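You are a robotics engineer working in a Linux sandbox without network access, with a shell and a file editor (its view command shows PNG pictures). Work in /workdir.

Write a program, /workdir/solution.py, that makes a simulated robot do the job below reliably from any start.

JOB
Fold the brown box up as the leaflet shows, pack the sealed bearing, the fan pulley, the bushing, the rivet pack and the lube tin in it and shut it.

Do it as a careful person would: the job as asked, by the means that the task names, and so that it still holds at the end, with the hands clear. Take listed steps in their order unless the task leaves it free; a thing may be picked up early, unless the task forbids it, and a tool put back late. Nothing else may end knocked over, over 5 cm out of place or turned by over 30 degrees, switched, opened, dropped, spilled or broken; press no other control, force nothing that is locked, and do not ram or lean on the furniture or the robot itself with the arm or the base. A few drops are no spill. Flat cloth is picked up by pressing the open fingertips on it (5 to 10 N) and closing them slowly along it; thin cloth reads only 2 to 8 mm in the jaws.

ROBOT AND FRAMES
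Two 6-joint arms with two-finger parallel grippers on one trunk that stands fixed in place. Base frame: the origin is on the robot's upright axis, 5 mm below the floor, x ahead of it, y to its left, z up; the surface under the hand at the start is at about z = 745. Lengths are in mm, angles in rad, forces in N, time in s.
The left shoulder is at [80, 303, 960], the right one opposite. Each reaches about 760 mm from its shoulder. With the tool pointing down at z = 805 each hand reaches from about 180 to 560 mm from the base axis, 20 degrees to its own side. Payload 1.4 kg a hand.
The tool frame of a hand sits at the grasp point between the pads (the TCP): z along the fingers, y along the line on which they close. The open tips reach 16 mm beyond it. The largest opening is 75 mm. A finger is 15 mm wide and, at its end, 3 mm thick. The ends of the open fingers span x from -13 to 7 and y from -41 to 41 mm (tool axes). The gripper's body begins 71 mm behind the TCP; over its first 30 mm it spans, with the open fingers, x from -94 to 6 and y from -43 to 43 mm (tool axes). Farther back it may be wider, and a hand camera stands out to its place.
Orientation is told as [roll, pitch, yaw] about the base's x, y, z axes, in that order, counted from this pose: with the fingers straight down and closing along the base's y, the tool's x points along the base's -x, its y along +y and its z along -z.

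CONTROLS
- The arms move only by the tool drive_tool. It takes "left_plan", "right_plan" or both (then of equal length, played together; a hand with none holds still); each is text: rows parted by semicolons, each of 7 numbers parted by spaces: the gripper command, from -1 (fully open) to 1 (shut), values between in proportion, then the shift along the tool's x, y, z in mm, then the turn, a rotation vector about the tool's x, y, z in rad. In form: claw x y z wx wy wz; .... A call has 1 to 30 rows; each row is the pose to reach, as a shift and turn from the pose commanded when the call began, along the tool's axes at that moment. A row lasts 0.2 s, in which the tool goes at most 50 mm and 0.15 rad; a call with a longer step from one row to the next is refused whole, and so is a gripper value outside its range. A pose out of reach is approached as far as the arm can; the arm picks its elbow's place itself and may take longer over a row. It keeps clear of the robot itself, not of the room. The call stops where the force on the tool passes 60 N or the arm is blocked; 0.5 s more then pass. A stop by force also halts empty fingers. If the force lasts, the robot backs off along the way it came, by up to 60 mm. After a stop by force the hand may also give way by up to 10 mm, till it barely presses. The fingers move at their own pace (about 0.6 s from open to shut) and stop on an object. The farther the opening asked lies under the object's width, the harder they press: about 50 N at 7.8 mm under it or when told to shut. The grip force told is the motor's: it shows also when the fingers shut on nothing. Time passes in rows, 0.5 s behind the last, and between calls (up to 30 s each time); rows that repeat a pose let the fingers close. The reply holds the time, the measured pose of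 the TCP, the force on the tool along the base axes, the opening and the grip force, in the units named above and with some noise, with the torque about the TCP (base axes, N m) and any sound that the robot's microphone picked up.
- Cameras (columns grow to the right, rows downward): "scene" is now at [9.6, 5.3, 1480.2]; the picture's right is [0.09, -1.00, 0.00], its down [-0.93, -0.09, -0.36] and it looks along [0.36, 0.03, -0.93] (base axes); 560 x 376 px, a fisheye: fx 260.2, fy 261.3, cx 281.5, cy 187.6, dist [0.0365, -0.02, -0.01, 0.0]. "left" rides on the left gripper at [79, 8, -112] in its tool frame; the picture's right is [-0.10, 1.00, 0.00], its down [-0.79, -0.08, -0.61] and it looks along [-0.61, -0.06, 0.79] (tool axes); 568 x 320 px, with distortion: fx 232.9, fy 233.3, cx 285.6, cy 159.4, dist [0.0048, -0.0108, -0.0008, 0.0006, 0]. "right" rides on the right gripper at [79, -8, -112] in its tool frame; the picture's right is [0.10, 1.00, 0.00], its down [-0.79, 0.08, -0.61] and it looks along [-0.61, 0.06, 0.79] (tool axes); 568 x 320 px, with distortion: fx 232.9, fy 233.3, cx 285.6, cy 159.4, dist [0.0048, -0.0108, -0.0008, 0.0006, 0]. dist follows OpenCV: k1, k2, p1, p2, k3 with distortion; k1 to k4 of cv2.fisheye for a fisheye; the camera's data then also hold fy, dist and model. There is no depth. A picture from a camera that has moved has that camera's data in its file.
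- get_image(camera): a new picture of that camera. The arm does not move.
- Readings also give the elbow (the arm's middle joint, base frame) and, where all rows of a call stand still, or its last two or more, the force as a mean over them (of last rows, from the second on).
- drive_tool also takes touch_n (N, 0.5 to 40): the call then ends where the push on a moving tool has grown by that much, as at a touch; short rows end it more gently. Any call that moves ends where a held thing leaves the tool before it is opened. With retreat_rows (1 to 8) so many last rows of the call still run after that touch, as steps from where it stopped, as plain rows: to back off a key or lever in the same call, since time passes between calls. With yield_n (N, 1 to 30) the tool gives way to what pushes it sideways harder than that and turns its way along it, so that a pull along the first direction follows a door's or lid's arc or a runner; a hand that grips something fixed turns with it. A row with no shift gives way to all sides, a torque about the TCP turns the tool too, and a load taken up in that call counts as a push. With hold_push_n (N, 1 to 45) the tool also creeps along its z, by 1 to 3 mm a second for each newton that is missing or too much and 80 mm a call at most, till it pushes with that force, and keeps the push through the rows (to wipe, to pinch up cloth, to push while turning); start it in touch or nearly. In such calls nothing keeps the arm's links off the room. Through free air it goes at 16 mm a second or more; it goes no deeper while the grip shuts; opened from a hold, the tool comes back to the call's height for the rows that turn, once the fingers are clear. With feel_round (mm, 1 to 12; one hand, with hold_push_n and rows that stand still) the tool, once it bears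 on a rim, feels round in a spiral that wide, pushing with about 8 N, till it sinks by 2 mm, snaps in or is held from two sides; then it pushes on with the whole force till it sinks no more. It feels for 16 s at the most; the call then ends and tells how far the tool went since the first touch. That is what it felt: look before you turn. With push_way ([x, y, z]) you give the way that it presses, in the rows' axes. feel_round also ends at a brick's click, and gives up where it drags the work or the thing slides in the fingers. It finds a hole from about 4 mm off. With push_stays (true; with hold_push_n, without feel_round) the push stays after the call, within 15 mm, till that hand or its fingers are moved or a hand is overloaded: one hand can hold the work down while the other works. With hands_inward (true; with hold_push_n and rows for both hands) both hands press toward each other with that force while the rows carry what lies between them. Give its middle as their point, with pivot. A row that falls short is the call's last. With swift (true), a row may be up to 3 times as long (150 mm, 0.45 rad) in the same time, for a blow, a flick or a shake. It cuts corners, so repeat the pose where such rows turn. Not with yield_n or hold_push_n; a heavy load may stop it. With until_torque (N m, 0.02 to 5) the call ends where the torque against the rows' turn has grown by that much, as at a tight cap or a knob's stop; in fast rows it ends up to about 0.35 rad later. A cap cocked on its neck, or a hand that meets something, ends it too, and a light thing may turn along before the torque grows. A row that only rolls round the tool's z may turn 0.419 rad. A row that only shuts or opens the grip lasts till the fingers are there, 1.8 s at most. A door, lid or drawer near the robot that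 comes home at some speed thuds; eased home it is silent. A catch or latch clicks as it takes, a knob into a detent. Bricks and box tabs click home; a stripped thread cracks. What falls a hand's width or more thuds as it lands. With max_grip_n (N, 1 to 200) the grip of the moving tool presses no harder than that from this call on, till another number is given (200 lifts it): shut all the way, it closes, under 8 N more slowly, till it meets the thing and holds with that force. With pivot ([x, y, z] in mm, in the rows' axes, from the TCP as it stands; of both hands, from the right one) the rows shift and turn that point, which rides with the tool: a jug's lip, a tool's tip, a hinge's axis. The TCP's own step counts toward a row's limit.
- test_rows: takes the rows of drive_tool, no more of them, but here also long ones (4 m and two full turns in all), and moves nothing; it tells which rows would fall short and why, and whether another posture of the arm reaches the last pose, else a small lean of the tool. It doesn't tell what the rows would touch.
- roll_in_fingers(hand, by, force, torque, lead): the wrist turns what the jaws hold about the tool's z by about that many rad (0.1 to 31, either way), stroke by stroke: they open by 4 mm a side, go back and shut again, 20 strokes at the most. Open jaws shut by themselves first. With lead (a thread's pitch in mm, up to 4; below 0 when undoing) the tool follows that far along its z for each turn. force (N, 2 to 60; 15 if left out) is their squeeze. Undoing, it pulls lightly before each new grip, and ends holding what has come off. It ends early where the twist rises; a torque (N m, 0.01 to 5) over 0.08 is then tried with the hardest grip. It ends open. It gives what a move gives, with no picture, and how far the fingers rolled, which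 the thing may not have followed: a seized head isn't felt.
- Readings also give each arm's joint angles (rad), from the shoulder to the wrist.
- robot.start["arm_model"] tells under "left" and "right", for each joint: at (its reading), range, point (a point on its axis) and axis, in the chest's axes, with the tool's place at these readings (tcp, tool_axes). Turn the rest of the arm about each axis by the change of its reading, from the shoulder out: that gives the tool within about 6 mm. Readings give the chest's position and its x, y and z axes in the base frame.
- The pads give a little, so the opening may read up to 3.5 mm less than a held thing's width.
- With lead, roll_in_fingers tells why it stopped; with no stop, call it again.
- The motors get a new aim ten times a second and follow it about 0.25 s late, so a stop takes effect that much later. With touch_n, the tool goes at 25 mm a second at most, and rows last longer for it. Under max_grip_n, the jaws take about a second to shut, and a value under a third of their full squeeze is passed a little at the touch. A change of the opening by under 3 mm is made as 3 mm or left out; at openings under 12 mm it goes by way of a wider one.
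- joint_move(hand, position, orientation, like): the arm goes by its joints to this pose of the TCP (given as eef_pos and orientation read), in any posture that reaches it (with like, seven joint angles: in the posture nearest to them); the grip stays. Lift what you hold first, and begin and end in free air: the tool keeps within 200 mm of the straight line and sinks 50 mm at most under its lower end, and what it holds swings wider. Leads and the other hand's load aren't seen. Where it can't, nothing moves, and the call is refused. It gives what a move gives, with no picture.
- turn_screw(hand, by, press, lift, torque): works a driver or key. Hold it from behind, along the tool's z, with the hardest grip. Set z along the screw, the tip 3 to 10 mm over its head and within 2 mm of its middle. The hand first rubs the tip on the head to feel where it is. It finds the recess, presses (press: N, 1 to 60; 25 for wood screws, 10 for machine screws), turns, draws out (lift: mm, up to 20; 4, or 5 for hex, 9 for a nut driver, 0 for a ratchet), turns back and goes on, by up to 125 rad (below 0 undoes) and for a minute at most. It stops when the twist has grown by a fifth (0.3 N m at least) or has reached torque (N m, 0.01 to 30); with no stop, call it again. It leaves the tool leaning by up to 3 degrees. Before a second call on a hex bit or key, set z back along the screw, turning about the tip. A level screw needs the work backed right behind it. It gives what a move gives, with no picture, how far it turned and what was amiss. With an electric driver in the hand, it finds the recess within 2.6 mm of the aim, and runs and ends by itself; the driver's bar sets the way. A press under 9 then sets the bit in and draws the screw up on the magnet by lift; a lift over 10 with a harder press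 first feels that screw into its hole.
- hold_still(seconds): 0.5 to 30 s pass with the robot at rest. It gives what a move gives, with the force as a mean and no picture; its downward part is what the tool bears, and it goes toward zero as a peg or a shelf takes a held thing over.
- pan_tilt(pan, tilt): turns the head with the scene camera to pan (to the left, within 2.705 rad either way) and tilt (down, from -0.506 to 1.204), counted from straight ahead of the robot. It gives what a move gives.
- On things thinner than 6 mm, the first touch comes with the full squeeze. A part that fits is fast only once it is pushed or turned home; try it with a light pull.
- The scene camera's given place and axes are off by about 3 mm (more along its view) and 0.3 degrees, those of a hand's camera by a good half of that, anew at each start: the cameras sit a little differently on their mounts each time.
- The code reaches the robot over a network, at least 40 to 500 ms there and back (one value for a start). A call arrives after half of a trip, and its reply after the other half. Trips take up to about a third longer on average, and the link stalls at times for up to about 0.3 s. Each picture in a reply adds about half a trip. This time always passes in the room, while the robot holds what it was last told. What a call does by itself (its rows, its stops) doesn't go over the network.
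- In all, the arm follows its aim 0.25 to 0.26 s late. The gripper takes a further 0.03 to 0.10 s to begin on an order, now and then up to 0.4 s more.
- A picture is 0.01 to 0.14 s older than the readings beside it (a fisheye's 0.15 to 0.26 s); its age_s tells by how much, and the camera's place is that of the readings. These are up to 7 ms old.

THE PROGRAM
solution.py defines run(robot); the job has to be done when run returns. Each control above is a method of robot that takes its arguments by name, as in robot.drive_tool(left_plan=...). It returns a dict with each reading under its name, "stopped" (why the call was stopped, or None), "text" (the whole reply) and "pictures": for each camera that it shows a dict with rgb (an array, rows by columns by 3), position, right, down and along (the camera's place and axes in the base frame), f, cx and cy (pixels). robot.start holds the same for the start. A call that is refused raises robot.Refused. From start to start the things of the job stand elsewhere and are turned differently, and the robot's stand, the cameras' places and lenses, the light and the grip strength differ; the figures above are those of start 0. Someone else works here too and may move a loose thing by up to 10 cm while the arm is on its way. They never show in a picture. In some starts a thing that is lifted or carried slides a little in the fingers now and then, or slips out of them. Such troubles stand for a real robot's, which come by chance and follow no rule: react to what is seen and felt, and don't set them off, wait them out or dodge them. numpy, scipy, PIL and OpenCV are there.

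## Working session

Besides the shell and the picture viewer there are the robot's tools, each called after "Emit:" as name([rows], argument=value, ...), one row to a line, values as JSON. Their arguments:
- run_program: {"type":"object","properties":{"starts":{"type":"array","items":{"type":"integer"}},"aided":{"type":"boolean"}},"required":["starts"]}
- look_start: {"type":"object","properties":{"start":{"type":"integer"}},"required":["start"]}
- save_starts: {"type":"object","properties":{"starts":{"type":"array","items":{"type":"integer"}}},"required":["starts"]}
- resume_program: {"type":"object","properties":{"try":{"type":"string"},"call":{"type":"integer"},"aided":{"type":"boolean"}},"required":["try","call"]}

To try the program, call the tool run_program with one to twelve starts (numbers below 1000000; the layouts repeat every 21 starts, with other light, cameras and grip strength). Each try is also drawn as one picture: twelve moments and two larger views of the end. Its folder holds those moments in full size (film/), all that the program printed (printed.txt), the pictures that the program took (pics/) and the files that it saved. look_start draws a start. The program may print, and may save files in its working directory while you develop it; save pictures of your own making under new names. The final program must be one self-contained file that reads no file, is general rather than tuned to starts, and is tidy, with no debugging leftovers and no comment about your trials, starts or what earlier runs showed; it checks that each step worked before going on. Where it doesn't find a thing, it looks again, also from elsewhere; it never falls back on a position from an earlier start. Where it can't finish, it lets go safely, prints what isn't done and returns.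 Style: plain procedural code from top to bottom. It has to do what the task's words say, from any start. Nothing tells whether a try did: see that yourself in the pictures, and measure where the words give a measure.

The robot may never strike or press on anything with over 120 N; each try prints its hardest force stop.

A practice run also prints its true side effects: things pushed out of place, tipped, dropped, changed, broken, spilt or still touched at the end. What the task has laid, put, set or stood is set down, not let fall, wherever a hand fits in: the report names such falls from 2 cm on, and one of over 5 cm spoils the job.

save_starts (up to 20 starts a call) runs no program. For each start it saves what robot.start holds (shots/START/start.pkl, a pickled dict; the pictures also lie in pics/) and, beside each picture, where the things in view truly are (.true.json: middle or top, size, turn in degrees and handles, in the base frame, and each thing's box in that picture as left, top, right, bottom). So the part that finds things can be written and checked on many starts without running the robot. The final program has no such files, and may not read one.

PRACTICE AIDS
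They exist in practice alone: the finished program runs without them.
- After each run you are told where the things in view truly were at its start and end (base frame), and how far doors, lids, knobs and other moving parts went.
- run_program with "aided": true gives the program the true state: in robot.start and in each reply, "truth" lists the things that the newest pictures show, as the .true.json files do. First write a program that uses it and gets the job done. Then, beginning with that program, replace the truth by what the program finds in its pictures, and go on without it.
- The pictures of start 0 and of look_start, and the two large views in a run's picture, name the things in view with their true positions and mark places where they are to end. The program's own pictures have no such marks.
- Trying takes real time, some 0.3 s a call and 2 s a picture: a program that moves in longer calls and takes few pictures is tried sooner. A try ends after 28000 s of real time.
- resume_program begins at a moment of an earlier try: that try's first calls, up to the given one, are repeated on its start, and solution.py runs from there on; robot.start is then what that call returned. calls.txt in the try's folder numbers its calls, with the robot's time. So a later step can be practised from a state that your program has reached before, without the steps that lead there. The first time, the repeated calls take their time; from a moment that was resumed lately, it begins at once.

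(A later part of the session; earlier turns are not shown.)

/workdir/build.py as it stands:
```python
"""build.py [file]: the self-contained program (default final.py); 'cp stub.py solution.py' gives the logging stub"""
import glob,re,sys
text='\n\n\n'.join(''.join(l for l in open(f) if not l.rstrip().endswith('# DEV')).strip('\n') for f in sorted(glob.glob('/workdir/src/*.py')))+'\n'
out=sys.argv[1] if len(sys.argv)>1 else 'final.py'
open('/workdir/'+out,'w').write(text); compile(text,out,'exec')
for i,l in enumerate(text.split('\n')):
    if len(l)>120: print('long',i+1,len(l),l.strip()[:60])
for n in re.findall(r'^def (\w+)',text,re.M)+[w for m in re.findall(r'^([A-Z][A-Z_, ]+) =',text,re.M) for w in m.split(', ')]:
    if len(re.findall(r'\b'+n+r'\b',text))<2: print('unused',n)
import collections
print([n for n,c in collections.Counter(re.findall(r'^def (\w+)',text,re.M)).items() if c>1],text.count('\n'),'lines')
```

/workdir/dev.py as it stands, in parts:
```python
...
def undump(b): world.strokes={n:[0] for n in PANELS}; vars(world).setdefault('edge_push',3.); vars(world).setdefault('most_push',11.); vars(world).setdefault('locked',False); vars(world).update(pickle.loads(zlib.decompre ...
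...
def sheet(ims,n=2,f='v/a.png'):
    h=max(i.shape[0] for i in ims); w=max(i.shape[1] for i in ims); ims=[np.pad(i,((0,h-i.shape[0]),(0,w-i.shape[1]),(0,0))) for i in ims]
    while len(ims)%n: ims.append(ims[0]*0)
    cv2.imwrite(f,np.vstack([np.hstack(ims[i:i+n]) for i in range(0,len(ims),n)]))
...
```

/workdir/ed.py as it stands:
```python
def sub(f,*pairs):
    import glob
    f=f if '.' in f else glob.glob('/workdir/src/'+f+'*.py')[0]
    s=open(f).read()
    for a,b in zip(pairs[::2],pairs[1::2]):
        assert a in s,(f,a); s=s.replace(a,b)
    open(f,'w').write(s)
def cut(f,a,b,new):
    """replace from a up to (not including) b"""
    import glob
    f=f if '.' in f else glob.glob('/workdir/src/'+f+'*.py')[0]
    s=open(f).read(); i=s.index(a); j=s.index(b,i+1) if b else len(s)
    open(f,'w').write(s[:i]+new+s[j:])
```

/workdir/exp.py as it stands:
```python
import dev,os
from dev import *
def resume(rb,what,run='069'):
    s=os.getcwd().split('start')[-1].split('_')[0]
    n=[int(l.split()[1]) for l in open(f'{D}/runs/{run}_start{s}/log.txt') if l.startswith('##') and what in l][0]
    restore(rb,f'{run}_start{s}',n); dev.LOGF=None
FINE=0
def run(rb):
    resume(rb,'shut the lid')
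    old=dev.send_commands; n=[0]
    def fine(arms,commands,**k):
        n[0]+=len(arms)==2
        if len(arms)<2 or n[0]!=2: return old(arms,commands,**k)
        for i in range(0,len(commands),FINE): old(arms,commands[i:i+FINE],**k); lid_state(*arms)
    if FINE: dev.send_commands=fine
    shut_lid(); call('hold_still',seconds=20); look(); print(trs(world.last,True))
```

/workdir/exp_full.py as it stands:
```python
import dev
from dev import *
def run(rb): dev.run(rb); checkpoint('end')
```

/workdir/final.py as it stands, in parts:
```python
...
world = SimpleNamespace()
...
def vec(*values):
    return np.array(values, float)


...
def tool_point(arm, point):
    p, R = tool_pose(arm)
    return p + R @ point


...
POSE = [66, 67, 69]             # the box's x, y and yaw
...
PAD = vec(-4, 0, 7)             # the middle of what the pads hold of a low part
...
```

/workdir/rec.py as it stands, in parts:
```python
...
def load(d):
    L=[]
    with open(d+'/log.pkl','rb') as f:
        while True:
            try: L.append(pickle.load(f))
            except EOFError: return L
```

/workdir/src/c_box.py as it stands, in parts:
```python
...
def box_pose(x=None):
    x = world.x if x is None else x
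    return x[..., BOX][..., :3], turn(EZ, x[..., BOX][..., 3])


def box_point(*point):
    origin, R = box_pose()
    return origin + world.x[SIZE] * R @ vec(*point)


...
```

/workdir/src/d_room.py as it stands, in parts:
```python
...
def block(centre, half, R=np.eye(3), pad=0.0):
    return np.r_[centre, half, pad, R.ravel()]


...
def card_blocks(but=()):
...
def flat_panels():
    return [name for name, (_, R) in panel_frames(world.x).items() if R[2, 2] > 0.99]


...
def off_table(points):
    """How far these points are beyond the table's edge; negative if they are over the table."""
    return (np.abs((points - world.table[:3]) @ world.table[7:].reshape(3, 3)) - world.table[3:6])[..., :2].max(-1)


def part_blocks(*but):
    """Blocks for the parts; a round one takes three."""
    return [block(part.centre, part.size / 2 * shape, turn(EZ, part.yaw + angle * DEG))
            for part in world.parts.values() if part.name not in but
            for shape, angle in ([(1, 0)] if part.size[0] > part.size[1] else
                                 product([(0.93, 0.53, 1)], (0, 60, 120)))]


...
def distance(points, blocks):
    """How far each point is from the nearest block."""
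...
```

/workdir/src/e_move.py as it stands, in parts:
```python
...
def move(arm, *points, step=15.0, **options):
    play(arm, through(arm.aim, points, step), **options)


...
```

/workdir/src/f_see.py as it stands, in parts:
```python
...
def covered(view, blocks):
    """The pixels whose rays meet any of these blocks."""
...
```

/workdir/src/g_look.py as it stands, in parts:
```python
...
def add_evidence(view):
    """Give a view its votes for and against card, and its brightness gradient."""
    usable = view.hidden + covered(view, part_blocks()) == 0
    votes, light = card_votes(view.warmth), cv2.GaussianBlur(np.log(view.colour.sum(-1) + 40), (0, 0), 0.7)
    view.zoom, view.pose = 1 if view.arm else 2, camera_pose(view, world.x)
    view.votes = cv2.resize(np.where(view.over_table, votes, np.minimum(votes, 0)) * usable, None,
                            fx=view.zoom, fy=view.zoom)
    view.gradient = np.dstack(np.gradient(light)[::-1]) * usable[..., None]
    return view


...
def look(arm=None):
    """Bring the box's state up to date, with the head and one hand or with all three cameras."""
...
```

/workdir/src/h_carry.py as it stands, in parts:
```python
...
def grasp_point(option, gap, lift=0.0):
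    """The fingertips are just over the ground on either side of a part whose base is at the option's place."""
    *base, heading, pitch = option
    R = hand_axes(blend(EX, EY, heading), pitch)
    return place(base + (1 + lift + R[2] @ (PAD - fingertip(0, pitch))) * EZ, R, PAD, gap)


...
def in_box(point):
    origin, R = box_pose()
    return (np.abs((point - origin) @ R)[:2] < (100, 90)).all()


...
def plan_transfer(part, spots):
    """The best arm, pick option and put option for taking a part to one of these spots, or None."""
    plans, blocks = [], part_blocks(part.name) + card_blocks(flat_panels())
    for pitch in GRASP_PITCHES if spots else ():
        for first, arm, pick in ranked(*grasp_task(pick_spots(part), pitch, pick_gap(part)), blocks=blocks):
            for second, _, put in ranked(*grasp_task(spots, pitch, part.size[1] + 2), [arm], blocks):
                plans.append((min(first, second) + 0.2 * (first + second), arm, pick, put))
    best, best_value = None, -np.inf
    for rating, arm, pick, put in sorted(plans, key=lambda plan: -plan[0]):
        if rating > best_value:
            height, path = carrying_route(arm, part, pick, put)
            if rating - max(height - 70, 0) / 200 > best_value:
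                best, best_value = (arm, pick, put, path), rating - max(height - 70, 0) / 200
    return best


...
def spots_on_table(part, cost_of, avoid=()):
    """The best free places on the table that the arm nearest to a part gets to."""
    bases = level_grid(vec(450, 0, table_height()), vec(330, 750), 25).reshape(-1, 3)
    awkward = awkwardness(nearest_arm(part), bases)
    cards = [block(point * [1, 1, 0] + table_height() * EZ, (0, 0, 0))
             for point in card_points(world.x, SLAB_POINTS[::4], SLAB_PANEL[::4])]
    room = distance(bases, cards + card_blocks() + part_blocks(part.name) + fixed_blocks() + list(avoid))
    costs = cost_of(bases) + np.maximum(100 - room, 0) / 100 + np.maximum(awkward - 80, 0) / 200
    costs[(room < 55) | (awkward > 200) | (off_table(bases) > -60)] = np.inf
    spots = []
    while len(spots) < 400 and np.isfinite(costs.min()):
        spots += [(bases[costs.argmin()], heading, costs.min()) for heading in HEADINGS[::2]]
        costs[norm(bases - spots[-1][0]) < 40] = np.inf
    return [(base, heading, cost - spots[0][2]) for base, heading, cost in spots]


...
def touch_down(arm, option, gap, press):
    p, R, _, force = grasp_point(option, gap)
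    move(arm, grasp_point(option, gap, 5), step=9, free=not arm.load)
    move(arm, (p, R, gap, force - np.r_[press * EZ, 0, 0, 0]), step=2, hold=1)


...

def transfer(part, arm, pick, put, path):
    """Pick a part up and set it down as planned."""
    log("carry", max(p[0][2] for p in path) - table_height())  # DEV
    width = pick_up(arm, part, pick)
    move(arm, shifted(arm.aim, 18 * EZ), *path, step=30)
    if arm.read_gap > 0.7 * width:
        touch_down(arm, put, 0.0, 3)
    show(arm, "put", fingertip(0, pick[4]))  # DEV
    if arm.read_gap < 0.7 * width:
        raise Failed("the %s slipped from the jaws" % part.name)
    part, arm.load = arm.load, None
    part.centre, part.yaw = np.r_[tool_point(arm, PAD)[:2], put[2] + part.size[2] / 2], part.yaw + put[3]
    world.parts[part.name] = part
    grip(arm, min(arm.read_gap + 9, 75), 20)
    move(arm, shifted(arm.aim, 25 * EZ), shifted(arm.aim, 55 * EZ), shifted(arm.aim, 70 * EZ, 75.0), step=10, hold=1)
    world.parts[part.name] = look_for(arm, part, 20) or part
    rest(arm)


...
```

View /workdir/v/a.png

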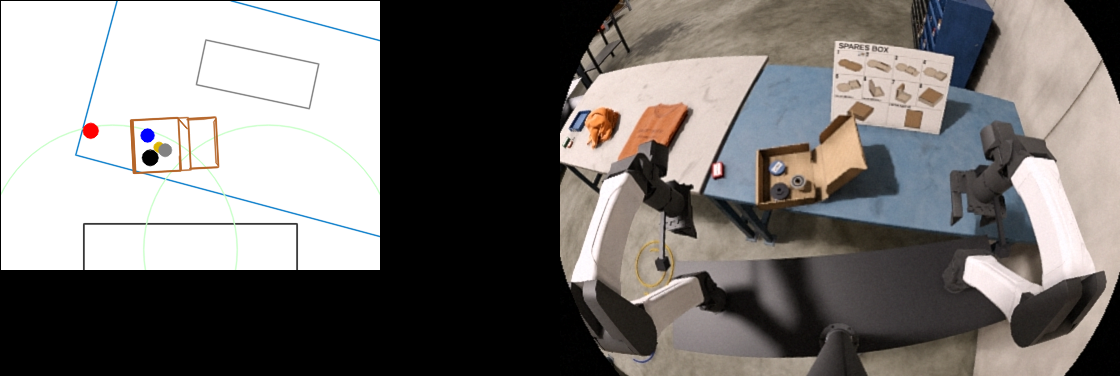

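```bash
cd /workdir && cat src/g_find.py; cat mkworlds.py; ls worlds | tr '\n' ' '
```

```text
# ---------------------------------------------------------------- finding the blank and the furniture

def level_grid(middle, half, step):
    """Points of a level rectangle, with x along the rows."""
    counts = np.ceil(np.broadcast_to(half, 2) / step)
    x, y = np.meshgrid(*[step * np.arange(-n, n + 1) for n in counts], indexing="ij")
    return middle + np.stack([x, y, 0 * x], -1)


def correlate(image, kernel):
    return cv2.filter2D(np.float32(image), -1, np.float32(kernel), borderType=cv2.BORDER_CONSTANT)


def best_match(grid, evidence, pattern, yaws):
    """The score, place and yaw at which a square pattern, drawn at the grid's scale, fits best."""
    found, size = [], len(pattern)
    for yaw in yaws:
        turning = cv2.getRotationMatrix2D((size // 2, size // 2), yaw / DEG, 1)
        score = correlate(evidence, cv2.warpAffine(np.float32(pattern), turning, (size, size)))
        found.append((score.max() / np.abs(pattern).sum(), grid.reshape(-1, 3)[score.argmax()], yaw))
    return max(found, key=lambda item: item[0])


def on_blank(points):
    """Which of these points of the box frame lie over the flat blank."""
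    inside = np.zeros(points.shape[:-1], bool)
    for item in PANELS.values():
        outward = cross(np.roll(item.outline, -1, 0) - item.outline, EZ)
        inside |= (points @ outward.T <= dot(item.outline, outward)).all(-1)
    return inside


def room_map(views):
    """The table's level as the head sees it: a grid, its warmth and redness, and where these are known."""
    grid = level_grid(vec(550, 0, world.x[BOX][2]), vec(550, 1100), 4)
    total = sum(sample(np.dstack([view.warmth, view.colour[..., 0], 1 + 0 * view.warmth])
                       * ((view.hidden == 0) & (view.colour.max(-1) > 8))[..., None], project(view, grid))
                for view in views)
    warmth, red, _ = np.moveaxis(total / np.maximum(total[..., 2:], 0.5), -1, 0)
    return grid, warmth, red, total[..., 2] > 0.5


def find_blank(grid, warmth, _, seen):
    shape = np.float32(on_blank(level_grid(80 * EY, 330, 4)))
    evidence = card_votes(warmth) * seen
    score, middle, yaw = best_match(grid, evidence, shape - cv2.GaussianBlur(shape, (0, 0), 3),
                                    np.arange(-90, 270, 2) * DEG)
    log("blank %.2f" % score)  # DEV
    if score > 0.38:
        world.x[BOX] = *(middle - 80 * blend(EY, -EX, yaw)), yaw
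    return score > 0.38


def best_span(positions, votes):
    """The total, the start and the end of the stretch of positions that has the most votes."""
    totals, edges = np.histogram(positions, np.arange(-1600, 1600, 8), weights=votes)
    totals = np.r_[0, np.cumsum(totals - 0.5)]
    end = np.argmax(totals - np.minimum.accumulate(totals))
    start = np.argmin(totals[:end + 1])
    return totals[end] - totals[start], edges[start], edges[end]


def find_furniture(grid, warmth, red, seen):
    """Find the table by the colour around the blank, and the leaflet that stands on it."""
    origin, R = box_pose()
    light = red / np.median(red[seen & (np.abs(warmth) < 0.03)])
    bare = (warmth < 0.07) & (light > 0.33) & (light < 1.4) | on_blank((grid - origin) @ R)
    pale = ~bare & (light > 1)

    x, y, _ = np.moveaxis(level_grid(0, 260, 4), -1, 0)
    pattern = (np.abs(y) < 210) * (x >= 0) * (x < 70) * 2.0 - (np.abs(y) < 250) * (x > -24) * (x < 70)
    score, foot, yaw = best_match(grid, (1.0 * pale - bare) * seen, pattern - pattern.sum() / np.abs(pattern).sum()
                                  * np.abs(pattern), np.arange(-70, 71, 2) * DEG)
    R = turn(EZ, yaw)
    world.leaflet = [block(foot + R @ vec(87, 0, 125), (153, 222, 3), R @ turn(EY, -55 * DEG)),
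                     block(foot + R @ vec(140, 0, 50), (70, 215, 50), R)] if score > 0.65 else []

    front = seen & ~(pale & (np.abs((grid - foot) @ R[:, 1]) < 300) & ((grid - foot) @ R[:, 0] > -10))
    points, votes, fits = grid[front], np.where(bare[front], 1.0, -1.0), []
    for yaw in np.arange(-60, 61) * DEG:
        x, y, _ = (points @ turn(EZ, yaw)).T
        middle = origin @ turn(EZ, yaw)
        _, right, left = best_span(y, votes * (np.abs(x - middle[0]) < 150))
        _, near, far = best_span(x, votes * (y > right) * (y < left))
        total, right, left = best_span(y, votes * (x > near) * (x < far))
        fits.append((total * (left - right > far - near), yaw, near, far, right, left))
    _, yaw, near, far, right, left = max(fits)
    near += 12                                  # the head also sees the face of the near edge
    log("leaflet %.2f" % score, foot[:2], "table", round(yaw / DEG), near, far - near, right, left - right)  # DEV
    R = turn(EZ, yaw)
    world.table = block(R @ vec((near + far) / 2, (right + left) / 2, table_height()),
                        ((far - near) / 2, (left - right) / 2, 0.1), R)
    walls = [block(R @ vec(500, end, 1000), (1500, 200, 1000), R) for end in (right - 210, left + 210)]
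    world.walls = [wall for wall in walls
                   if all(clearance(arm, REST_JOINTS, 75.0, [wall]) > 20 for arm in world.arms)]


# ---------------------------------------------------------------- finding the parts

TABLE_COLOUR, CARD_COLOUR = (105, 120, 140), (150, 115, 75)
# Each part's size, the colour of its sides, the discs or rectangles on its top (width, colour, height over it),
# and the least score of a match.
PARTS = {
    "sealed bearing": (vec(52, 52, 16), (118, 118, 122), [(52, (190, 182, 175), 0), (40, (60, 55, 55), 0),
                                                          (29, (190, 182, 175), 0), (19, (62, 64, 70), 0)], 0.5),
    "fan pulley": (vec(56, 56, 16), (42, 40, 44), [(56, (54, 50, 50), 0), (29, (28, 27, 28), 0),
                                                   (29, (59, 56, 57), 6), (11, (14, 13, 14), 6)], 0.58),
    "bushing": (vec(38, 38, 17), (92, 70, 38), [(38, (160, 115, 60), 0), (20, (45, 35, 25), 0)], 0.58),
    "rivet pack": (vec(62, 40, 21), (120, 40, 38), [((62, 40), (175, 65, 60), 0),
                                                    ((49, 26), (203, 201, 202), 0)], 0.52),
    "lube tin": (vec(50, 50, 20), (55, 78, 115), [(50, (100, 128, 172), 0), ((37, 19), (195, 193, 203), 0)], 0.56)}


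def features(colour):
    """Brightness and two hues, in which light and colour cast are mere offsets."""
    return np.float32(np.log(colour) @ vec((0.17, 1, 0.7), (0.17, 0, -1.4), (0.17, -1, 0.7)))


def edge_field(image, step):
    """The direction of the edges in a picture of features, whichever side is the brighter."""
    along, across = np.gradient(image, step, axis=(0, 1))
    total = dot(along, along) + dot(across, across) + 0.035 ** 2
    return np.dstack([dot(along, along) - dot(across, across), 2 * dot(along, across)]) / total[..., None]


def likeness(image, pattern, area):
    """For each pixel: 1 if the image round it equals the pattern but for an offset, and 0 if it is unrelated."""
    weights, pattern = area / area.sum(), pattern - pattern[area].mean(0)
    mean, own = correlate(image, weights), dot(pattern, pattern)[area].mean()
    spread = correlate(dot(image, image), weights) - dot(mean, mean)
    return 2 * sum(correlate(image[..., k], weights * pattern[..., k]) for k in range(image.shape[2])) / (spread + own)


def part_pattern(name, yaw, scale, step, slant, ground):
    """How a part looks at the level of its top, seen at a slant, and which pixels belong to it."""
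    size, side, layers, _ = PARTS[name]
    grid = level_grid(0, size[0] / 2 + 16 + size[2] * norm(slant), step)[..., :2]
    image, nearest = np.zeros(grid.shape[:2] + (3,)) + ground, np.inf
    for shape, colour, height in [(layers[0][0], side, -share * size[2]) for share in (1, 0.66, 0.33)] + layers:
        points = (grid + height * slant) @ turn(EZ, yaw)[:2, :2] / scale
        outside = norm(points) - shape / 2 if np.isscalar(shape) else (np.abs(points) - vec(*shape) / 2).max(-1)
        image += np.clip(0.5 - outside / step, 0, 1)[..., None] * (colour - image)
        nearest = np.minimum(nearest, outside)
    return features(cv2.GaussianBlur(image, (0, 0), 1.2)), nearest < 8


def match_part(view, name, grid, yaws, scales, slant, ground):
    """For each point of a grid, how well a part fits there, and the yaw and scale at which it does."""
    step, pixels = norm(grid[0, 1] - grid[0, 0]), project(view, grid)
    image, hidden = features(sample(view.colour, pixels, 4)), sample(view.hidden, pixels, 1)
    edges, options, scores = edge_field(image, step), list(product(yaws, scales)), []
    for yaw, scale in options:
        pattern, area = part_pattern(name, yaw, scale, step, slant, ground)
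        scores.append((likeness(image, pattern, area) + likeness(edges, edge_field(pattern, step), area)) / 2)
    return np.max(scores, 0) * (correlate(hidden, area / area.sum()) < 0.3), vec(*options)[np.argmax(scores, 0)]


def yaws_of(name, count):
    return [0.0] if np.isscalar(PARTS[name][2][-1][0]) else np.arange(count) * np.pi / count


def find_part(view, name, near, reach, ground=TABLE_COLOUR, taken=()):
    """The best fit of a part that stands within reach of a point, other than at the places taken."""
    size = PARTS[name][0]
    top, camera = near + size[2] * EZ, camera_pose(view, world.x)[0]
    fine = np.clip(0.7 * norm(camera - top) / view.picture["f"], 1, 2.5)
    yaws, scales = yaws_of(name, 9), [1]
    for step, half in ((2.5, reach), (fine, 5)):
        slant = np.clip((camera - top)[:2] / (camera - near)[2], -1.5, 1.5)
        grid = level_grid(top, half + 65, step)
        scores, options = match_part(view, name, grid, yaws, scales, slant, ground)
        for place in taken:
            scores *= norm(grid - place) > 27
        best = np.unravel_index(np.argmax(scores - (norm(grid - top) > half)), scores.shape)
        top, (yaw, scale) = grid[best], options[best]
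        yaws, scales = yaw + vec(-12, -6, 0, 6, 12) * DEG if len(yaws) > 1 else yaws, (0.93, 1, 1.07)
    return SimpleNamespace(name=name, centre=top - size[2] / 2 * EZ, size=size * [scale, scale, 1], yaw=yaw,
                           score=scores[best])


def places_but(name):
    return [part.centre for part in world.parts.values() if part.name != name]


def least_score(match):
    """How well a match has to fit to be believed."""
    known, least = world.parts.get(match.name), PARTS[match.name][3]
    if known:
        least += 0.2 * (norm(match.centre - known.centre) > 130)
    elif in_box(match.centre) and world.tray_ready:
        least = 0.48
    return least + 0.12 * sum(mistake.name == match.name and norm(match.centre - mistake.centre) < 30
                              for mistake in world.mistakes)


def scan_table(view, names):
    """Look for these parts all over the table, and note where they are."""
    grid = level_grid(vec(480, 0, table_height() + 18), vec(440, 900), 3)
    free = (off_table(grid) < 40) & (sample(covered(view, world.leaflet), project(view, grid)) == 0)
    matches = []
    for name in names:
        scores = match_part(view, name, grid, yaws_of(name, 4), [1], np.zeros(2), TABLE_COLOUR)[0] * free
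        for _ in range(3):
            spot = grid.reshape(-1, 3)[scores.argmax()]
            if scores.max() > 0.3:
                matches.append(find_part(view, name, spot - 18 * EZ, 14))
            scores *= norm(grid - spot) > 35
        if name not in world.parts and world.tray_ready:
            matches.append(find_part(view, name, box_point(0, 0, CARD / 2), 110, CARD_COLOUR, places_but(name)))
    settled = {name: part for name, part in world.parts.items() if name not in names}
    for part in sorted(matches, key=lambda part: (part.name == "sealed bearing", -part.score)):
        if part.name not in settled and part.score > least_score(part) \
                and all(norm(part.centre - item.centre) > 30 for item in settled.values()):
            if part.name not in world.parts or norm(part.centre - world.parts[part.name].centre) > 12: log("saw", part.name, part.centre[:2].round(), "%.2f" % part.score)  # DEV
            settled[part.name] = part
    world.parts.update(settled)
"""worlds/N.pkl: furniture from pictures, things from truth"""
from data import *
import dev
os.makedirs('worlds',exist_ok=True)
for d in sorted(glob.glob('runs/04[6-9]*')+glob.glob('runs/05*')+glob.glob('runs/06[67]*')):
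    i=int(d.split('start')[1])%21
    if os.path.exists(f'worlds/{i}.pkl'): continue
    _,T0=shot(i); V=[]
    for n,v,T in run_views(d):
        V.append(v)
        if len(V)==2: break
    T={**T0,**T}; b=T['brown box']; world.x[BOX]=*b['centre'],b['yaw']*DEG
    print(i,end=' '); find_furniture(*room_map(V))
    world.parts={n:SimpleNamespace(name=n,centre=vec(*T[n]['centre'][:2],table_height()+PARTS[n][0][2]/2),size=PARTS[n][0],yaw=T[n]['yaw']*DEG) for n in NAMES}
    world.doubts,world.mistakes,world.packed,world.tray_ready={},[],set(),False
    world.unmovable=set(); vars(world).pop('open_view',0)
    open(f'worlds/{i}.pkl','wb').write(dump())
0.pkl 0_fold_front.pkl 0_fold_lid.pkl 0_fold_tray.pkl 0_pack_parts.pkl 0_shut_box.pkl 1.pkl 10.pkl 10_fold_front.pkl 10_fold_lid.pkl 10_fold_tray.pkl 10_pack_parts.pkl 10_shut_box.pkl 11.pkl 11_fold_front.pkl 11_fold_lid.pkl 11_fold_tray.pkl 11_pack_parts.pkl 11_shut_box.pkl 12.pkl 12_fold_front.pkl 12_fold_lid.pkl 12_fold_tray.pkl 12_pack_parts.pkl 12_shut_box.pkl 13.pkl 13_fold_front.pkl 13_fold_lid.pkl 13_fold_tray.pkl 13_pack_parts.pkl 13_shut_box.pkl 14.pkl 14_fold_front.pkl 14_fold_lid.pkl 14_fold_tray.pkl 14_pack_parts.pkl 14_shut_box.pkl 15.pkl 15_fold_front.pkl 15_fold_lid.pkl 15_fold_tray.pkl 15_pack_parts.pkl 15_shut_box.pkl 16.pkl 16_fold_front.pkl 16_fold_lid.pkl 16_fold_tray.pkl 16_pack_parts.pkl 16_shut_box.pkl 17.pkl 17_fold_front.pkl 17_fold_lid.pkl 17_fold_tray.pkl 17_pack_parts.pkl 17_shut_box.pkl 18.pkl 18_fold_front.pkl 18_fold_lid.pkl 18_fold_tray.pkl 18_pack_parts.pkl 18_shut_box.pkl 19.pkl 19_fold_front.pkl 19_fold_lid.pkl 19_fold_tray.pkl 19_pack_parts.pkl 19_shut_box.pkl 1_fold_front.pkl 1_fold_lid.pkl 1_fold_tray.pkl 1_pack_parts.pkl 1_shut_box.pkl 2.pkl 20.pkl 20_fold_front.pkl 20_fold_lid.pkl 20_fold_tray.pkl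 20_pack_parts.pkl 20_shut_box.pkl 2_fold_front.pkl 2_fold_lid.pkl 2_fold_tray.pkl 2_pack_parts.pkl 2_shut_box.pkl 3.pkl 3_fold_front.pkl 3_fold_lid.pkl 3_fold_tray.pkl 3_pack_parts.pkl 3_shut_box.pkl 4.pkl 4_fold_front.pkl 4_fold_lid.pkl 4_fold_tray.pkl 4_pack_parts.pkl 4_shut_box.pkl 5.pkl 5_fold_front.pkl 5_fold_lid.pkl 5_fold_tray.pkl 5_pack_parts.pkl 5_shut_box.pkl 6.pkl 6_fold_front.pkl 6_fold_lid.pkl 6_fold_tray.pkl 6_pack_parts.pkl 6_shut_box.pkl 7.pkl 7_fold_front.pkl 7_fold_lid.pkl 7_fold_tray.pkl 7_pack_parts.pkl 7_shut_box.pkl 8.pkl 8_fold_front.pkl 8_fold_lid.pkl 8_fold_tray.pkl 8_pack_parts.pkl 8_shut_box.pkl 9.pkl 9_fold_front.pkl 9_fold_lid.pkl 9_fold_tray.pkl 9_pack_parts.pkl 9_shut_box.pkl 
```

```bash
cd /workdir && export OMP_NUM_THREADS=1; python - <<'EOF'
from dev import *
ims=[]
for i in range(21):
    undump(open(f'worlds/{i}.pkl','rb').read())
    d=[('L' if w[1]>0 else 'R',round(min(distance(p.centre,[w]) for p in world.parts.values()).item())) for w in world.walls]
    print(i,d,end='; ')
    if min([v for _,v in d]+[999])<260:
        im=cv2.resize(cv2.imread(glob.glob(f'shots/{i}/pics/*scene.png')[0]),(420,282)); cv2.putText(im,f'{i} {d}',(4,16),0,.5,(0,255,255)); ims.append(im)
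sheet(ims,3)
EOF
```

```text
0 [('R', 193), ('L', 182)]; 1 [('R', 329), ('L', 182)]; 2 [('R', 221), ('L', 221)]; 3 [('R', 219), ('L', 276)]; 4 [('R', 201), ('L', 268)]; 5 [('R', 289), ('L', 195)]; 6 [('R', 207), ('L', 149)]; 7 [('R', 191), ('L', 267)]; 8 [('R', 257), ('L', 230)]; 9 [('R', 262), ('L', 295)]; 10 [('R', 299), ('L', 187)]; 11 [('R', 269), ('L', 234)]; 12 [('R', 164), ('L', 276)]; 13 [('R', 249), ('L', 164)]; 14 [('R', 216), ('L', 216)]; 15 [('R', 170), ('L', 349)]; 16 [('R', 285), ('L', 192)]; 17 [('R', 159), ('L', 306)]; 18 [('R', 265), ('L', 199)]; 19 [('R', 210), ('L', 237)]; 20 [('R', 203), ('L', 323)]; 
```

View /workdir/v/a.png

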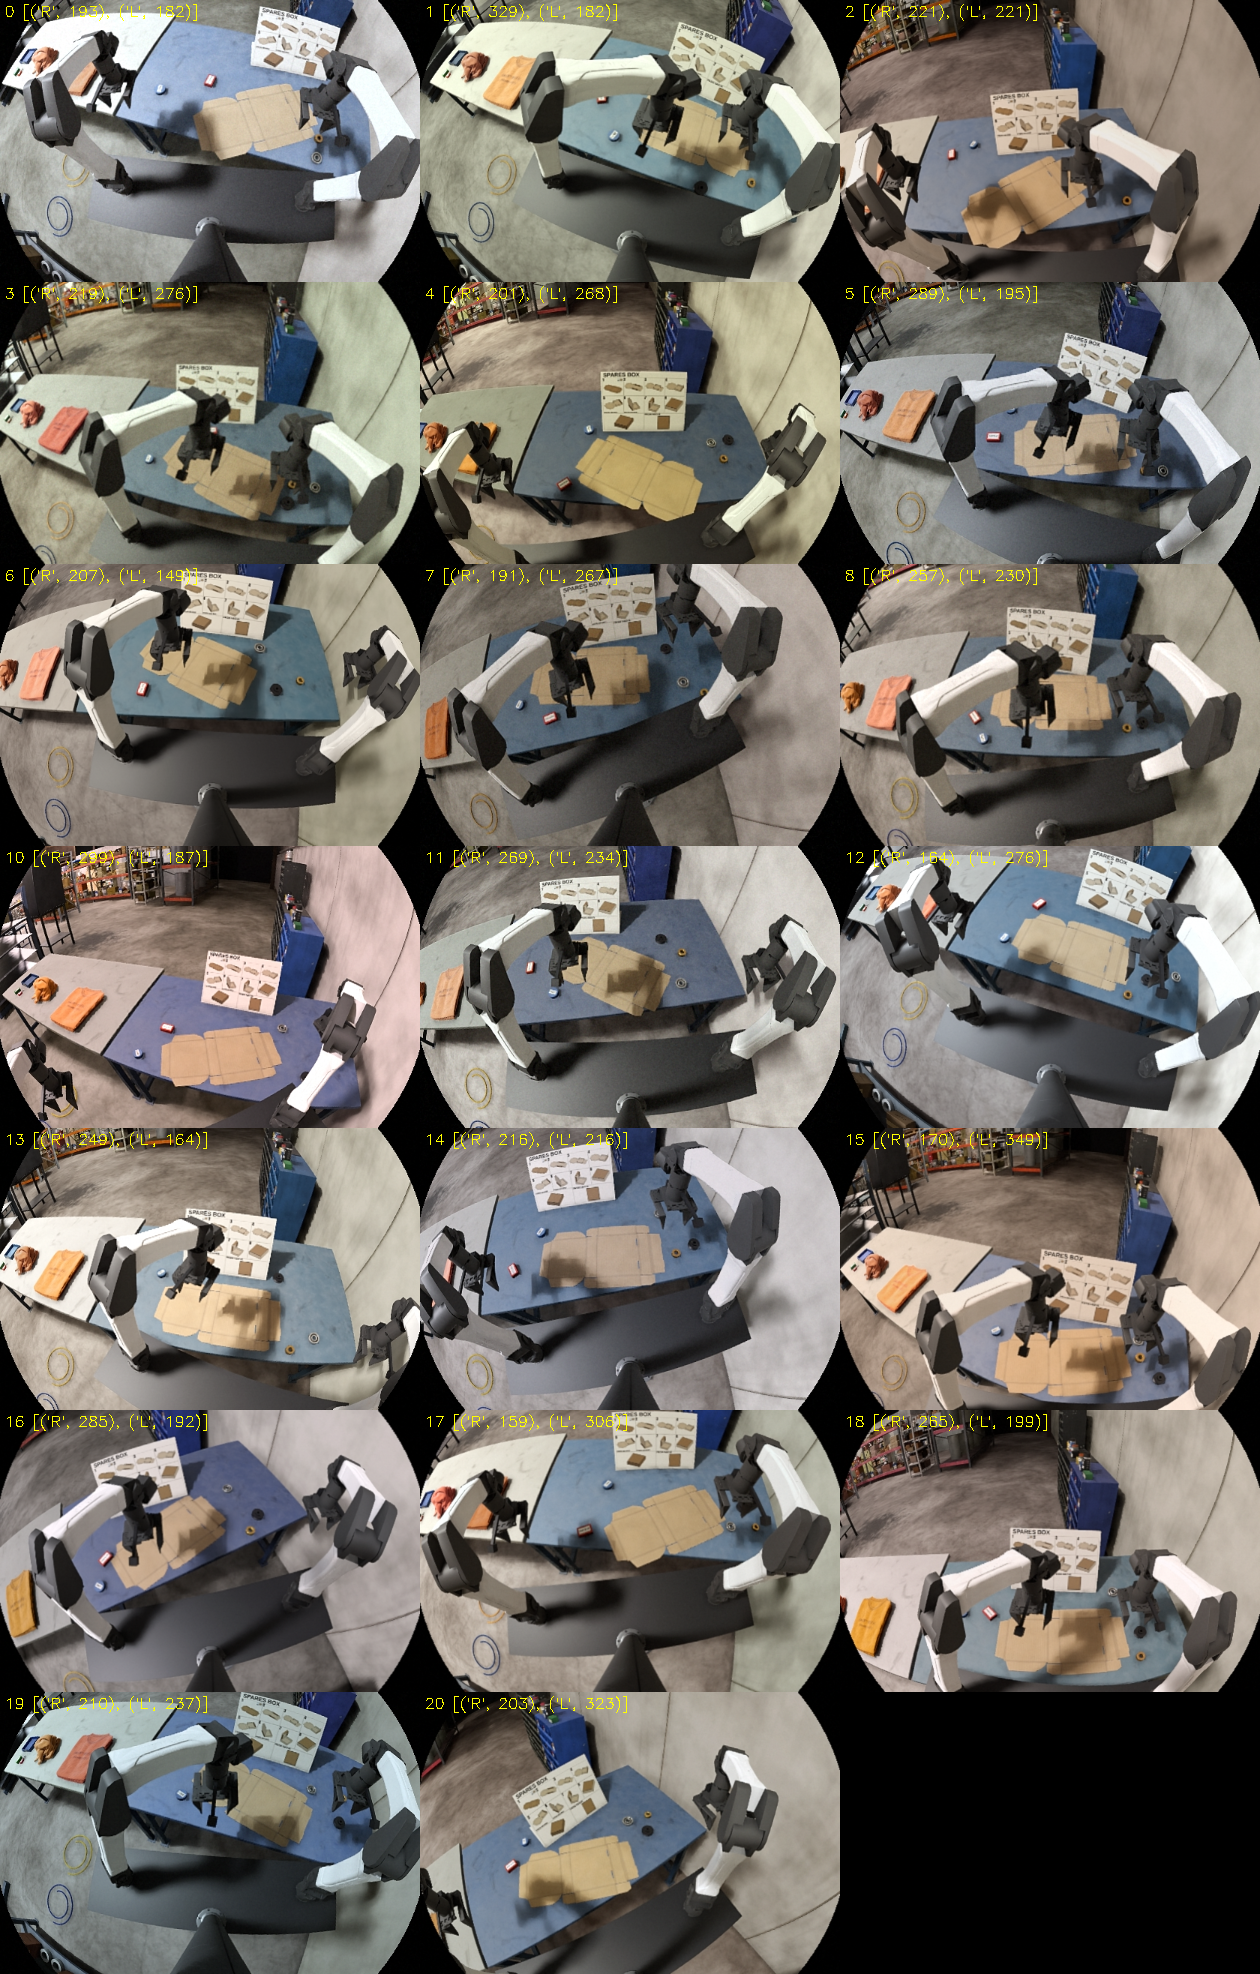

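```bash
cd /workdir && grep -n "rivet\|lube" runs/069_start46/log.txt | head -20 | cut -c1-120; grep -h "^carry\|^pack\|put tip\|^drag\|TROUBLE" runs/069_start{44,47,51,52,55}/log.txt | cut -c1-110 | grep -v "^pack\|carry" | head -70
```

```text
6:saw rivet pack [438. 176.] 0.84
7:saw lube tin [720. 36.] 0.81
30:park rivet pack l [437.5 176.5 745. 6.8 0.7] [675. 300. 745. 2.1 0.7]
32:see rivet pack 0.69 [-3.5 3. ] 37.0 err [4. 6.]
34:see rivet pack 0.39 [2.5 0.5] 37.0 err [6. 7.]
38:see rivet pack 0.57 [-3.5 1. ] 37.0 err [1. 4.]
287:## 908 pack the lube tin t2169
288:drag lube tin l [120. 1.8 1. -1.7]
289:see lube tin 0.31 [-10. -10.] 46.0 err [-4. -8.]
290:see lube tin 0.31 [-10. -10.] 46.0 err [-4. -8.]
292:## 917 pack the lube tin t2197
293:pack lube tin l [693.5 141.5 745. 0.8 0.7] [501.3 162.9 748. 0. 0.7]
295:see lube tin 0.41 [3.5 -4. ] 46.0 err [11. -2.]
297:see lube tin 0.48 [-5. 6.] 46.0 err [6. 4.]
301:see lube tin 0.42 [-2.5 2. ] 50.0 err [5. 5.]
302:## 935 pack the rivet pack t2236
303:drag rivet pack l [120. 2.9 0.9 0.8]
304:see rivet pack 0.25 [-1.5 -3.5] 37.0 err [5. -2.]
305:see rivet pack 0.25 [-1.5 -3.5] 37.0 err [5. -2.]
307:saw rivet pack [648. 326.] 0.79
 put tip 33,-366,-3 F -2,-1,3 
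TROUBLE a move was cut short: stopped in row 4 (right hand): the force on the tool passed its limit at 74 N (t
TROUBLE a move was cut short: stopped in row 3 (right hand): the force on the tool passed its limit at 65 N (t
 put tip 1,-2,0 F 0,0,5 B=42
 put tip -42,-29,0 F -2,1,5 B=39
drag lube tin l [120. 3.7 1. 1.3]
 put tip 46,-31,2 F -1,-1,4 
drag fan pulley r [120. 4.5 1. 1.3]
drag fan pulley r [120. 3.7 1. 1.3]
 put tip -47,39,1 F 0,1,4 
 put tip 39,35,0 F -1,0,8 
TROUBLE the box does not look as it should
 put tip -151,-409,0 F -3,1,6 
 put tip 2,0,1 F 0,-1,3 B=42
TROUBLE the lube tin has moved
 put tip -50,52,0 F -3,1,3 
 put tip -55,-26,0 F 0,0,8 
 put tip 39,33,1 F 0,0,5 
 put tip 38,-28,1 F -1,-1,4 
TROUBLE no arm has room to slide the box
TROUBLE no arm has room to slide the box
TROUBLE no arm has room to slide the box
TROUBLE the sealed bearing has moved
 put tip -59,-440,-4 F 1,1,4 
drag bushing r [80. 2.6 0.9 1.3]
drag bushing r [45. 4.2 1. -1.3]
drag bushing r [45. 2.6 1. -1.3]
drag bushing r [120. 3.4 1. -1.7]
 put tip -10,4,0 F 0,0,1 
drag lube tin l [120. 3.4 0.7 0. ]
drag lube tin l [80. 2.6 0.2 -0.8]
 put tip -53,-27,0 F 0,-1,5 
 put tip -55,41,1 F -2,1,4 
 put tip 41,-42,0 F 0,-1,5 
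 put tip 34,43,0 F 0,0,6 
TROUBLE a move was cut short: stopped in row 3 (right hand): the force on the tool passed its limit at 64 N (t
 put tip -72,470,-3 F -2,-1,3 
TROUBLE the jaws did not get the bushing
TROUBLE the jaws did not get the bushing
 put tip 6,-12,4 F 1,-1,16 B=42
 put tip -45,57,0 F 0,1,8 
drag rivet pack r [80. 4.2 0.9 1.7]
drag rivet pack r [45. 2.6 0.7 1.3]
drag rivet pack r [80. 4.5 0.7 0. ]
drag rivet pack r [120. 4.5 0.5 1.7]
drag rivet pack r [120. 3.9 0.7 1.3]
 put tip -55,-34,1 F 0,0,3 
 put tip 38,46,1 F -1,0,7 Ls=89
 put tip 40,-26,1 F -1,0,8 
 put tip -73,-530,1 F -2,1,7 Ls=81
 put tip 29,-524,2 F 0,0,7 
 put tip -7,10,2 F 0,1,7 B=41
 put tip -51,-25,1 F -1,1,5 
 put tip -38,62,1 F -2,0,3 
drag fan pulley r [45. 3.4 1. -0.8]
 put tip 43,-32,2 F -3,-2,4 box=(421,-110,747,-24,0)
 put tip 39,43,2 F -1,-1,6 
```

```bash
cd /workdir && export OMP_NUM_THREADS=1; cat > /tmp/e.py <<'EOF'
from ed import *
sub('h_carry','''    plans, blocks = [], part_blocks(part.name) + card_blocks(flat_panels())
''','''    plans, blocks = [], part_blocks(part.name) + card_blocks(flat_panels())
    for wall in world.walls:                    # the hands keep within the table's ends, unless a part lies there
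        wall[6] += min(distance(part.centre, [wall]) - 130, 0)
''','''(off_table(bases) > -60)] = np.inf''','''(off_table(bases) > -60) | (distance(bases, world.walls) < 90)] = np.inf''',
'''    if arm.read_gap > 0.7 * width:
        touch_down(arm, put, 0.0, 3)
''','''    if arm.read_gap > 0.7 * width:
        put = follow_box(arm, put) if in_box(vec(*put[:3])) else put
        touch_down(arm, put, 0.0, 3)
''','''def transfer(part''','''def follow_box(arm, put):
    """Look whether the box has shifted under a hand that has come with a part, and adjust its place for it."""
    (origin, R), yaw = box_pose(), world.x[POSE][2]
    spot = (put[:3] - origin) @ R
    look(arm)
    put = *box_point(*spot), put[3] + world.x[POSE][2] - yaw, put[4]
    move(arm, grasp_point(put, 0.0, 26), step=10)
    return put


def transfer(part''')
sub('g_look','''    usable = view.hidden + covered(view, part_blocks()) == 0
''','''    held = [block(tool_point(arm, PAD), arm.load.size / 2) for arm in world.arms if arm.load]
    usable = view.hidden + covered(view, part_blocks() + held) == 0
''')
EOF
PYTHONPATH=. python /tmp/e.py; python build.py; cp exp_full.py exp.py; timeout 500 python dry.py 18 | tail -30 | cut -c1-150
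```

```text
[] 2584 lines
18 r0.8 r0.8 r0.8 r0.8 r0.8 r0.8 EXC Failed('could not fold the right side')  calls 612 cpu 7
```

```bash
cd /workdir && cat dry.py
```

```text
"""kinematic dry run of the whole job on a layout: catches coding and planning errors"""
import sys,time,traceback,pickle,numpy as np,copy
import dev
from dev import *
class Fake:
    n=0;t=0;note={}
    class Refused(Exception):pass
def send(arms,commands,**o):
    Fake.n+=1;Fake.t+=len(commands)*.2+.9
    for k,a in enumerate(arms):
        a.command,a.gap=commands[-1,k,:6],commands[-1,k,6]; a.q=getattr(a,'_read',a.command); a.read_p=chain(a,a.q)[0]
        near=[p.size[1] for p in world.parts.values() if norm(p.centre-tool_pose(a)[0])<25]+([a.load.size[1]] if a.load else [])
        a.read_gap=max([a.gap,9*(angle_of('front wall')>.6)]+near); a.read_grip=10
    return len(commands)
pc=dev.plan_commands
def plan(arm,*a):
    p=pc(arm,*a); arm._read=p.read; return p
def nop(*a,**k): return [0]
rh=dev.lock_hem
def roll(*a): rh(*a); world.locked=True
def setup(i):
    dev.plan_commands=plan; dev.send_rows=send
    for f in('call','show','look','take_view','scan_table','checkpoint','hem_state','wait'): setattr(dev,f,nop)
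    dev.look_for=lambda a,p,r:copy.copy(p); dev.lock_hem=roll
    undump(open(f'worlds/{i}.pkl','rb').read()); world.robot=Fake(); world.unmovable=set(); world.last={}
    s=np.sign(np.cos(world.x[69])); world.front_arm=world.arms[int(s>0)]; world.work_pose=vec(435,-120*s,(90-93*s)*DEG)
    for a in world.arms: a.q=a.command=REST_JOINTS.copy(); a.aim=here(a); a.limits[1,0]=-.58
if __name__=='__main__':
  verbose='-v' in sys.argv
  for i in [a for a in sys.argv[1:] if a[0]!='-']:
    setup(int(i)); Fake.n=0; o=[]; t0=time.time()
    def lg(*a):
        if verbose: out(*a)
        elif a[0]=='plan': o.append('%s%.1f'%(a[2],a[-1]))
        elif a[0]=='slide': o.append('@%d,%d,%d'%tuple(a[1]))
        elif a[0] in('park','pack'): o.append(a[0]+':'+a[1][0]+a[2]+('' if a[0]=='park' or in_box(a[4][:3]) else '~'))
        elif a[0]=='carry' and a[1]>95: o.append('^%d'%a[1])
        elif a[0]=='drag': o.append('drag:'+a[1][0]+a[2])
    dev.log=lg; dev.print=lambda *a:(o.append('!'+a[0]) if '!'+a[0] not in o else 0) if not verbose else print(*a)
    try:
        if '-p' in sys.argv: undump(open(f'worlds/{i}_fold_lid.pkl','rb').read())
        for f in (fold_tray,fold_front,fold_lid,pack_parts,shut_box)[3*('-p' in sys.argv):]: f(); o.append('|'); open(f'worlds/{i}_{f.__name__}.pkl','wb').write(dump())
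    except Exception as e: o.append('EXC %r %s'%(e,[f'{f.name}:{f.lineno}' for f in traceback.extract_tb(e.__traceback__)[-3:]] if not isinstance(e,Failed) else ''))
    print(i,*o,'calls',Fake.n,'cpu %d'%(time.time()-t0),flush=True)
```

```bash
cd /workdir && export OMP_NUM_THREADS=1; sed -i "s/a.read_gap=max(\[a.gap,/a.read_gap=max([a.gap+15*(a.gap==45),/; s/'hem_state','wait'/'hem_state','lid_state','wait'/" dry.py; (timeout 550 python dry.py 18 | cut -c1-600) & (timeout 550 python dry.py 4 | cut -c1-600); wait
```

```text
18 r0.8 @435,-120,-3 r0.9 r1.0 r1.0 r0.3 l0.7 @385,-80,6 l0.7 r0.4 | @435,-120,-3 r0.8 r0.6 !fold the front wall: the fingers missed the inner wall r0.8 r0.6 r0.8 r0.6 r0.8 r0.6 r0.8 r0.6 r0.8 r0.6 r0.8 r0.6 r0.8 r0.6 EXC Failed('could not fold the front wall')  calls 439 cpu 36
4 r0.8 r0.8 @435,80,173 park:rl l0.7 l1.0 r0.4 l0.2 @460,80,183 l0.7 r0.8 | l0.9 l0.5 !fold the front wall: the fingers missed the inner wall l0.9 l0.5 l0.9 l0.5 l0.9 l0.5 l0.9 l0.5 l0.9 l0.5 l0.9 l0.5 l0.9 l0.5 EXC Failed('could not fold the front wall')  calls 444 cpu 37
```

```bash
cd /workdir && export OMP_NUM_THREADS=1; sed -i "s/a.read_gap=max(\[a.gap+15/a.read_gap=max([3,a.gap+15/" dry.py; (timeout 550 python dry.py 18 | cut -c1-600) & (timeout 550 python dry.py 4 | cut -c1-600); wait; cat brief.py
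```

```text
4 r0.8 r0.8 @435,80,173 park:rl l0.7 l1.0 r0.4 l0.2 @460,80,183 l0.7 r0.8 | l0.9 l0.5 @435,80,183 l-0.1 | r0.2 r0.9 r1.0 r0.6 r-0.1 | @450,100,203 pack:br ^121 pack:fr ^121 pack:sr ^121 @425,20,193 drag:ll pack:ll pack:rl | | calls 495 cpu 76
18 r0.8 @435,-120,-3 r0.9 r1.0 r1.0 r0.3 l0.7 @385,-80,6 l0.7 r0.4 | @435,-120,-3 r0.8 r0.6 r0.7 | l0.8 @435,-120,6 l0.8 l0.9 @435,-80,-3 l0.4 park:rl l-0.1 | @425,-100,-23 pack:br pack:rl ^121 pack:ll ^121 pack:sr pack:fr | | calls 499 cpu 89
"""brief.py RUN: one compact line per start"""
import sys,glob,re
for d in sorted(sum([glob.glob(f'runs/{a}*') for a in sys.argv[1:]],[])):
    o=[];last=None;n=0
    for l in open(d+'/log.txt'):
        w=l.split()
        if not w: continue
        if w[0]=='pinch': n+=1
        if w[0]=='##':
            if n: o.append('x%d'%n); n=0
            k=''.join(x[0] for x in w[2:-1] if x!='the'); o.append((k if k!=last else '+')+w[1]); last=k
        elif w[0]=='slide': o.append('@')
        elif w[0]=='park': o.append('park')
        elif w[0]=='hook': o.append('hook')
        elif w[0]=='POOR': o.append('POOR')
        elif w[0]=='carry' and float(w[1])>100: o.append('^%d'%float(w[1]))
        elif w[0]=='CUT': o.append('CUT:'+(re.findall("left the tool|body|other arm|blocked|force|out of reach",l) or ['?'])[-1].split()[-1])
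        elif w[0] in('TROUBLE','EXC'): t='!'+' '.join(w[1:])[:34]+'!'; o+=[t] if t not in o[-3:] else ['!']
    print(d[5:],*o)
```

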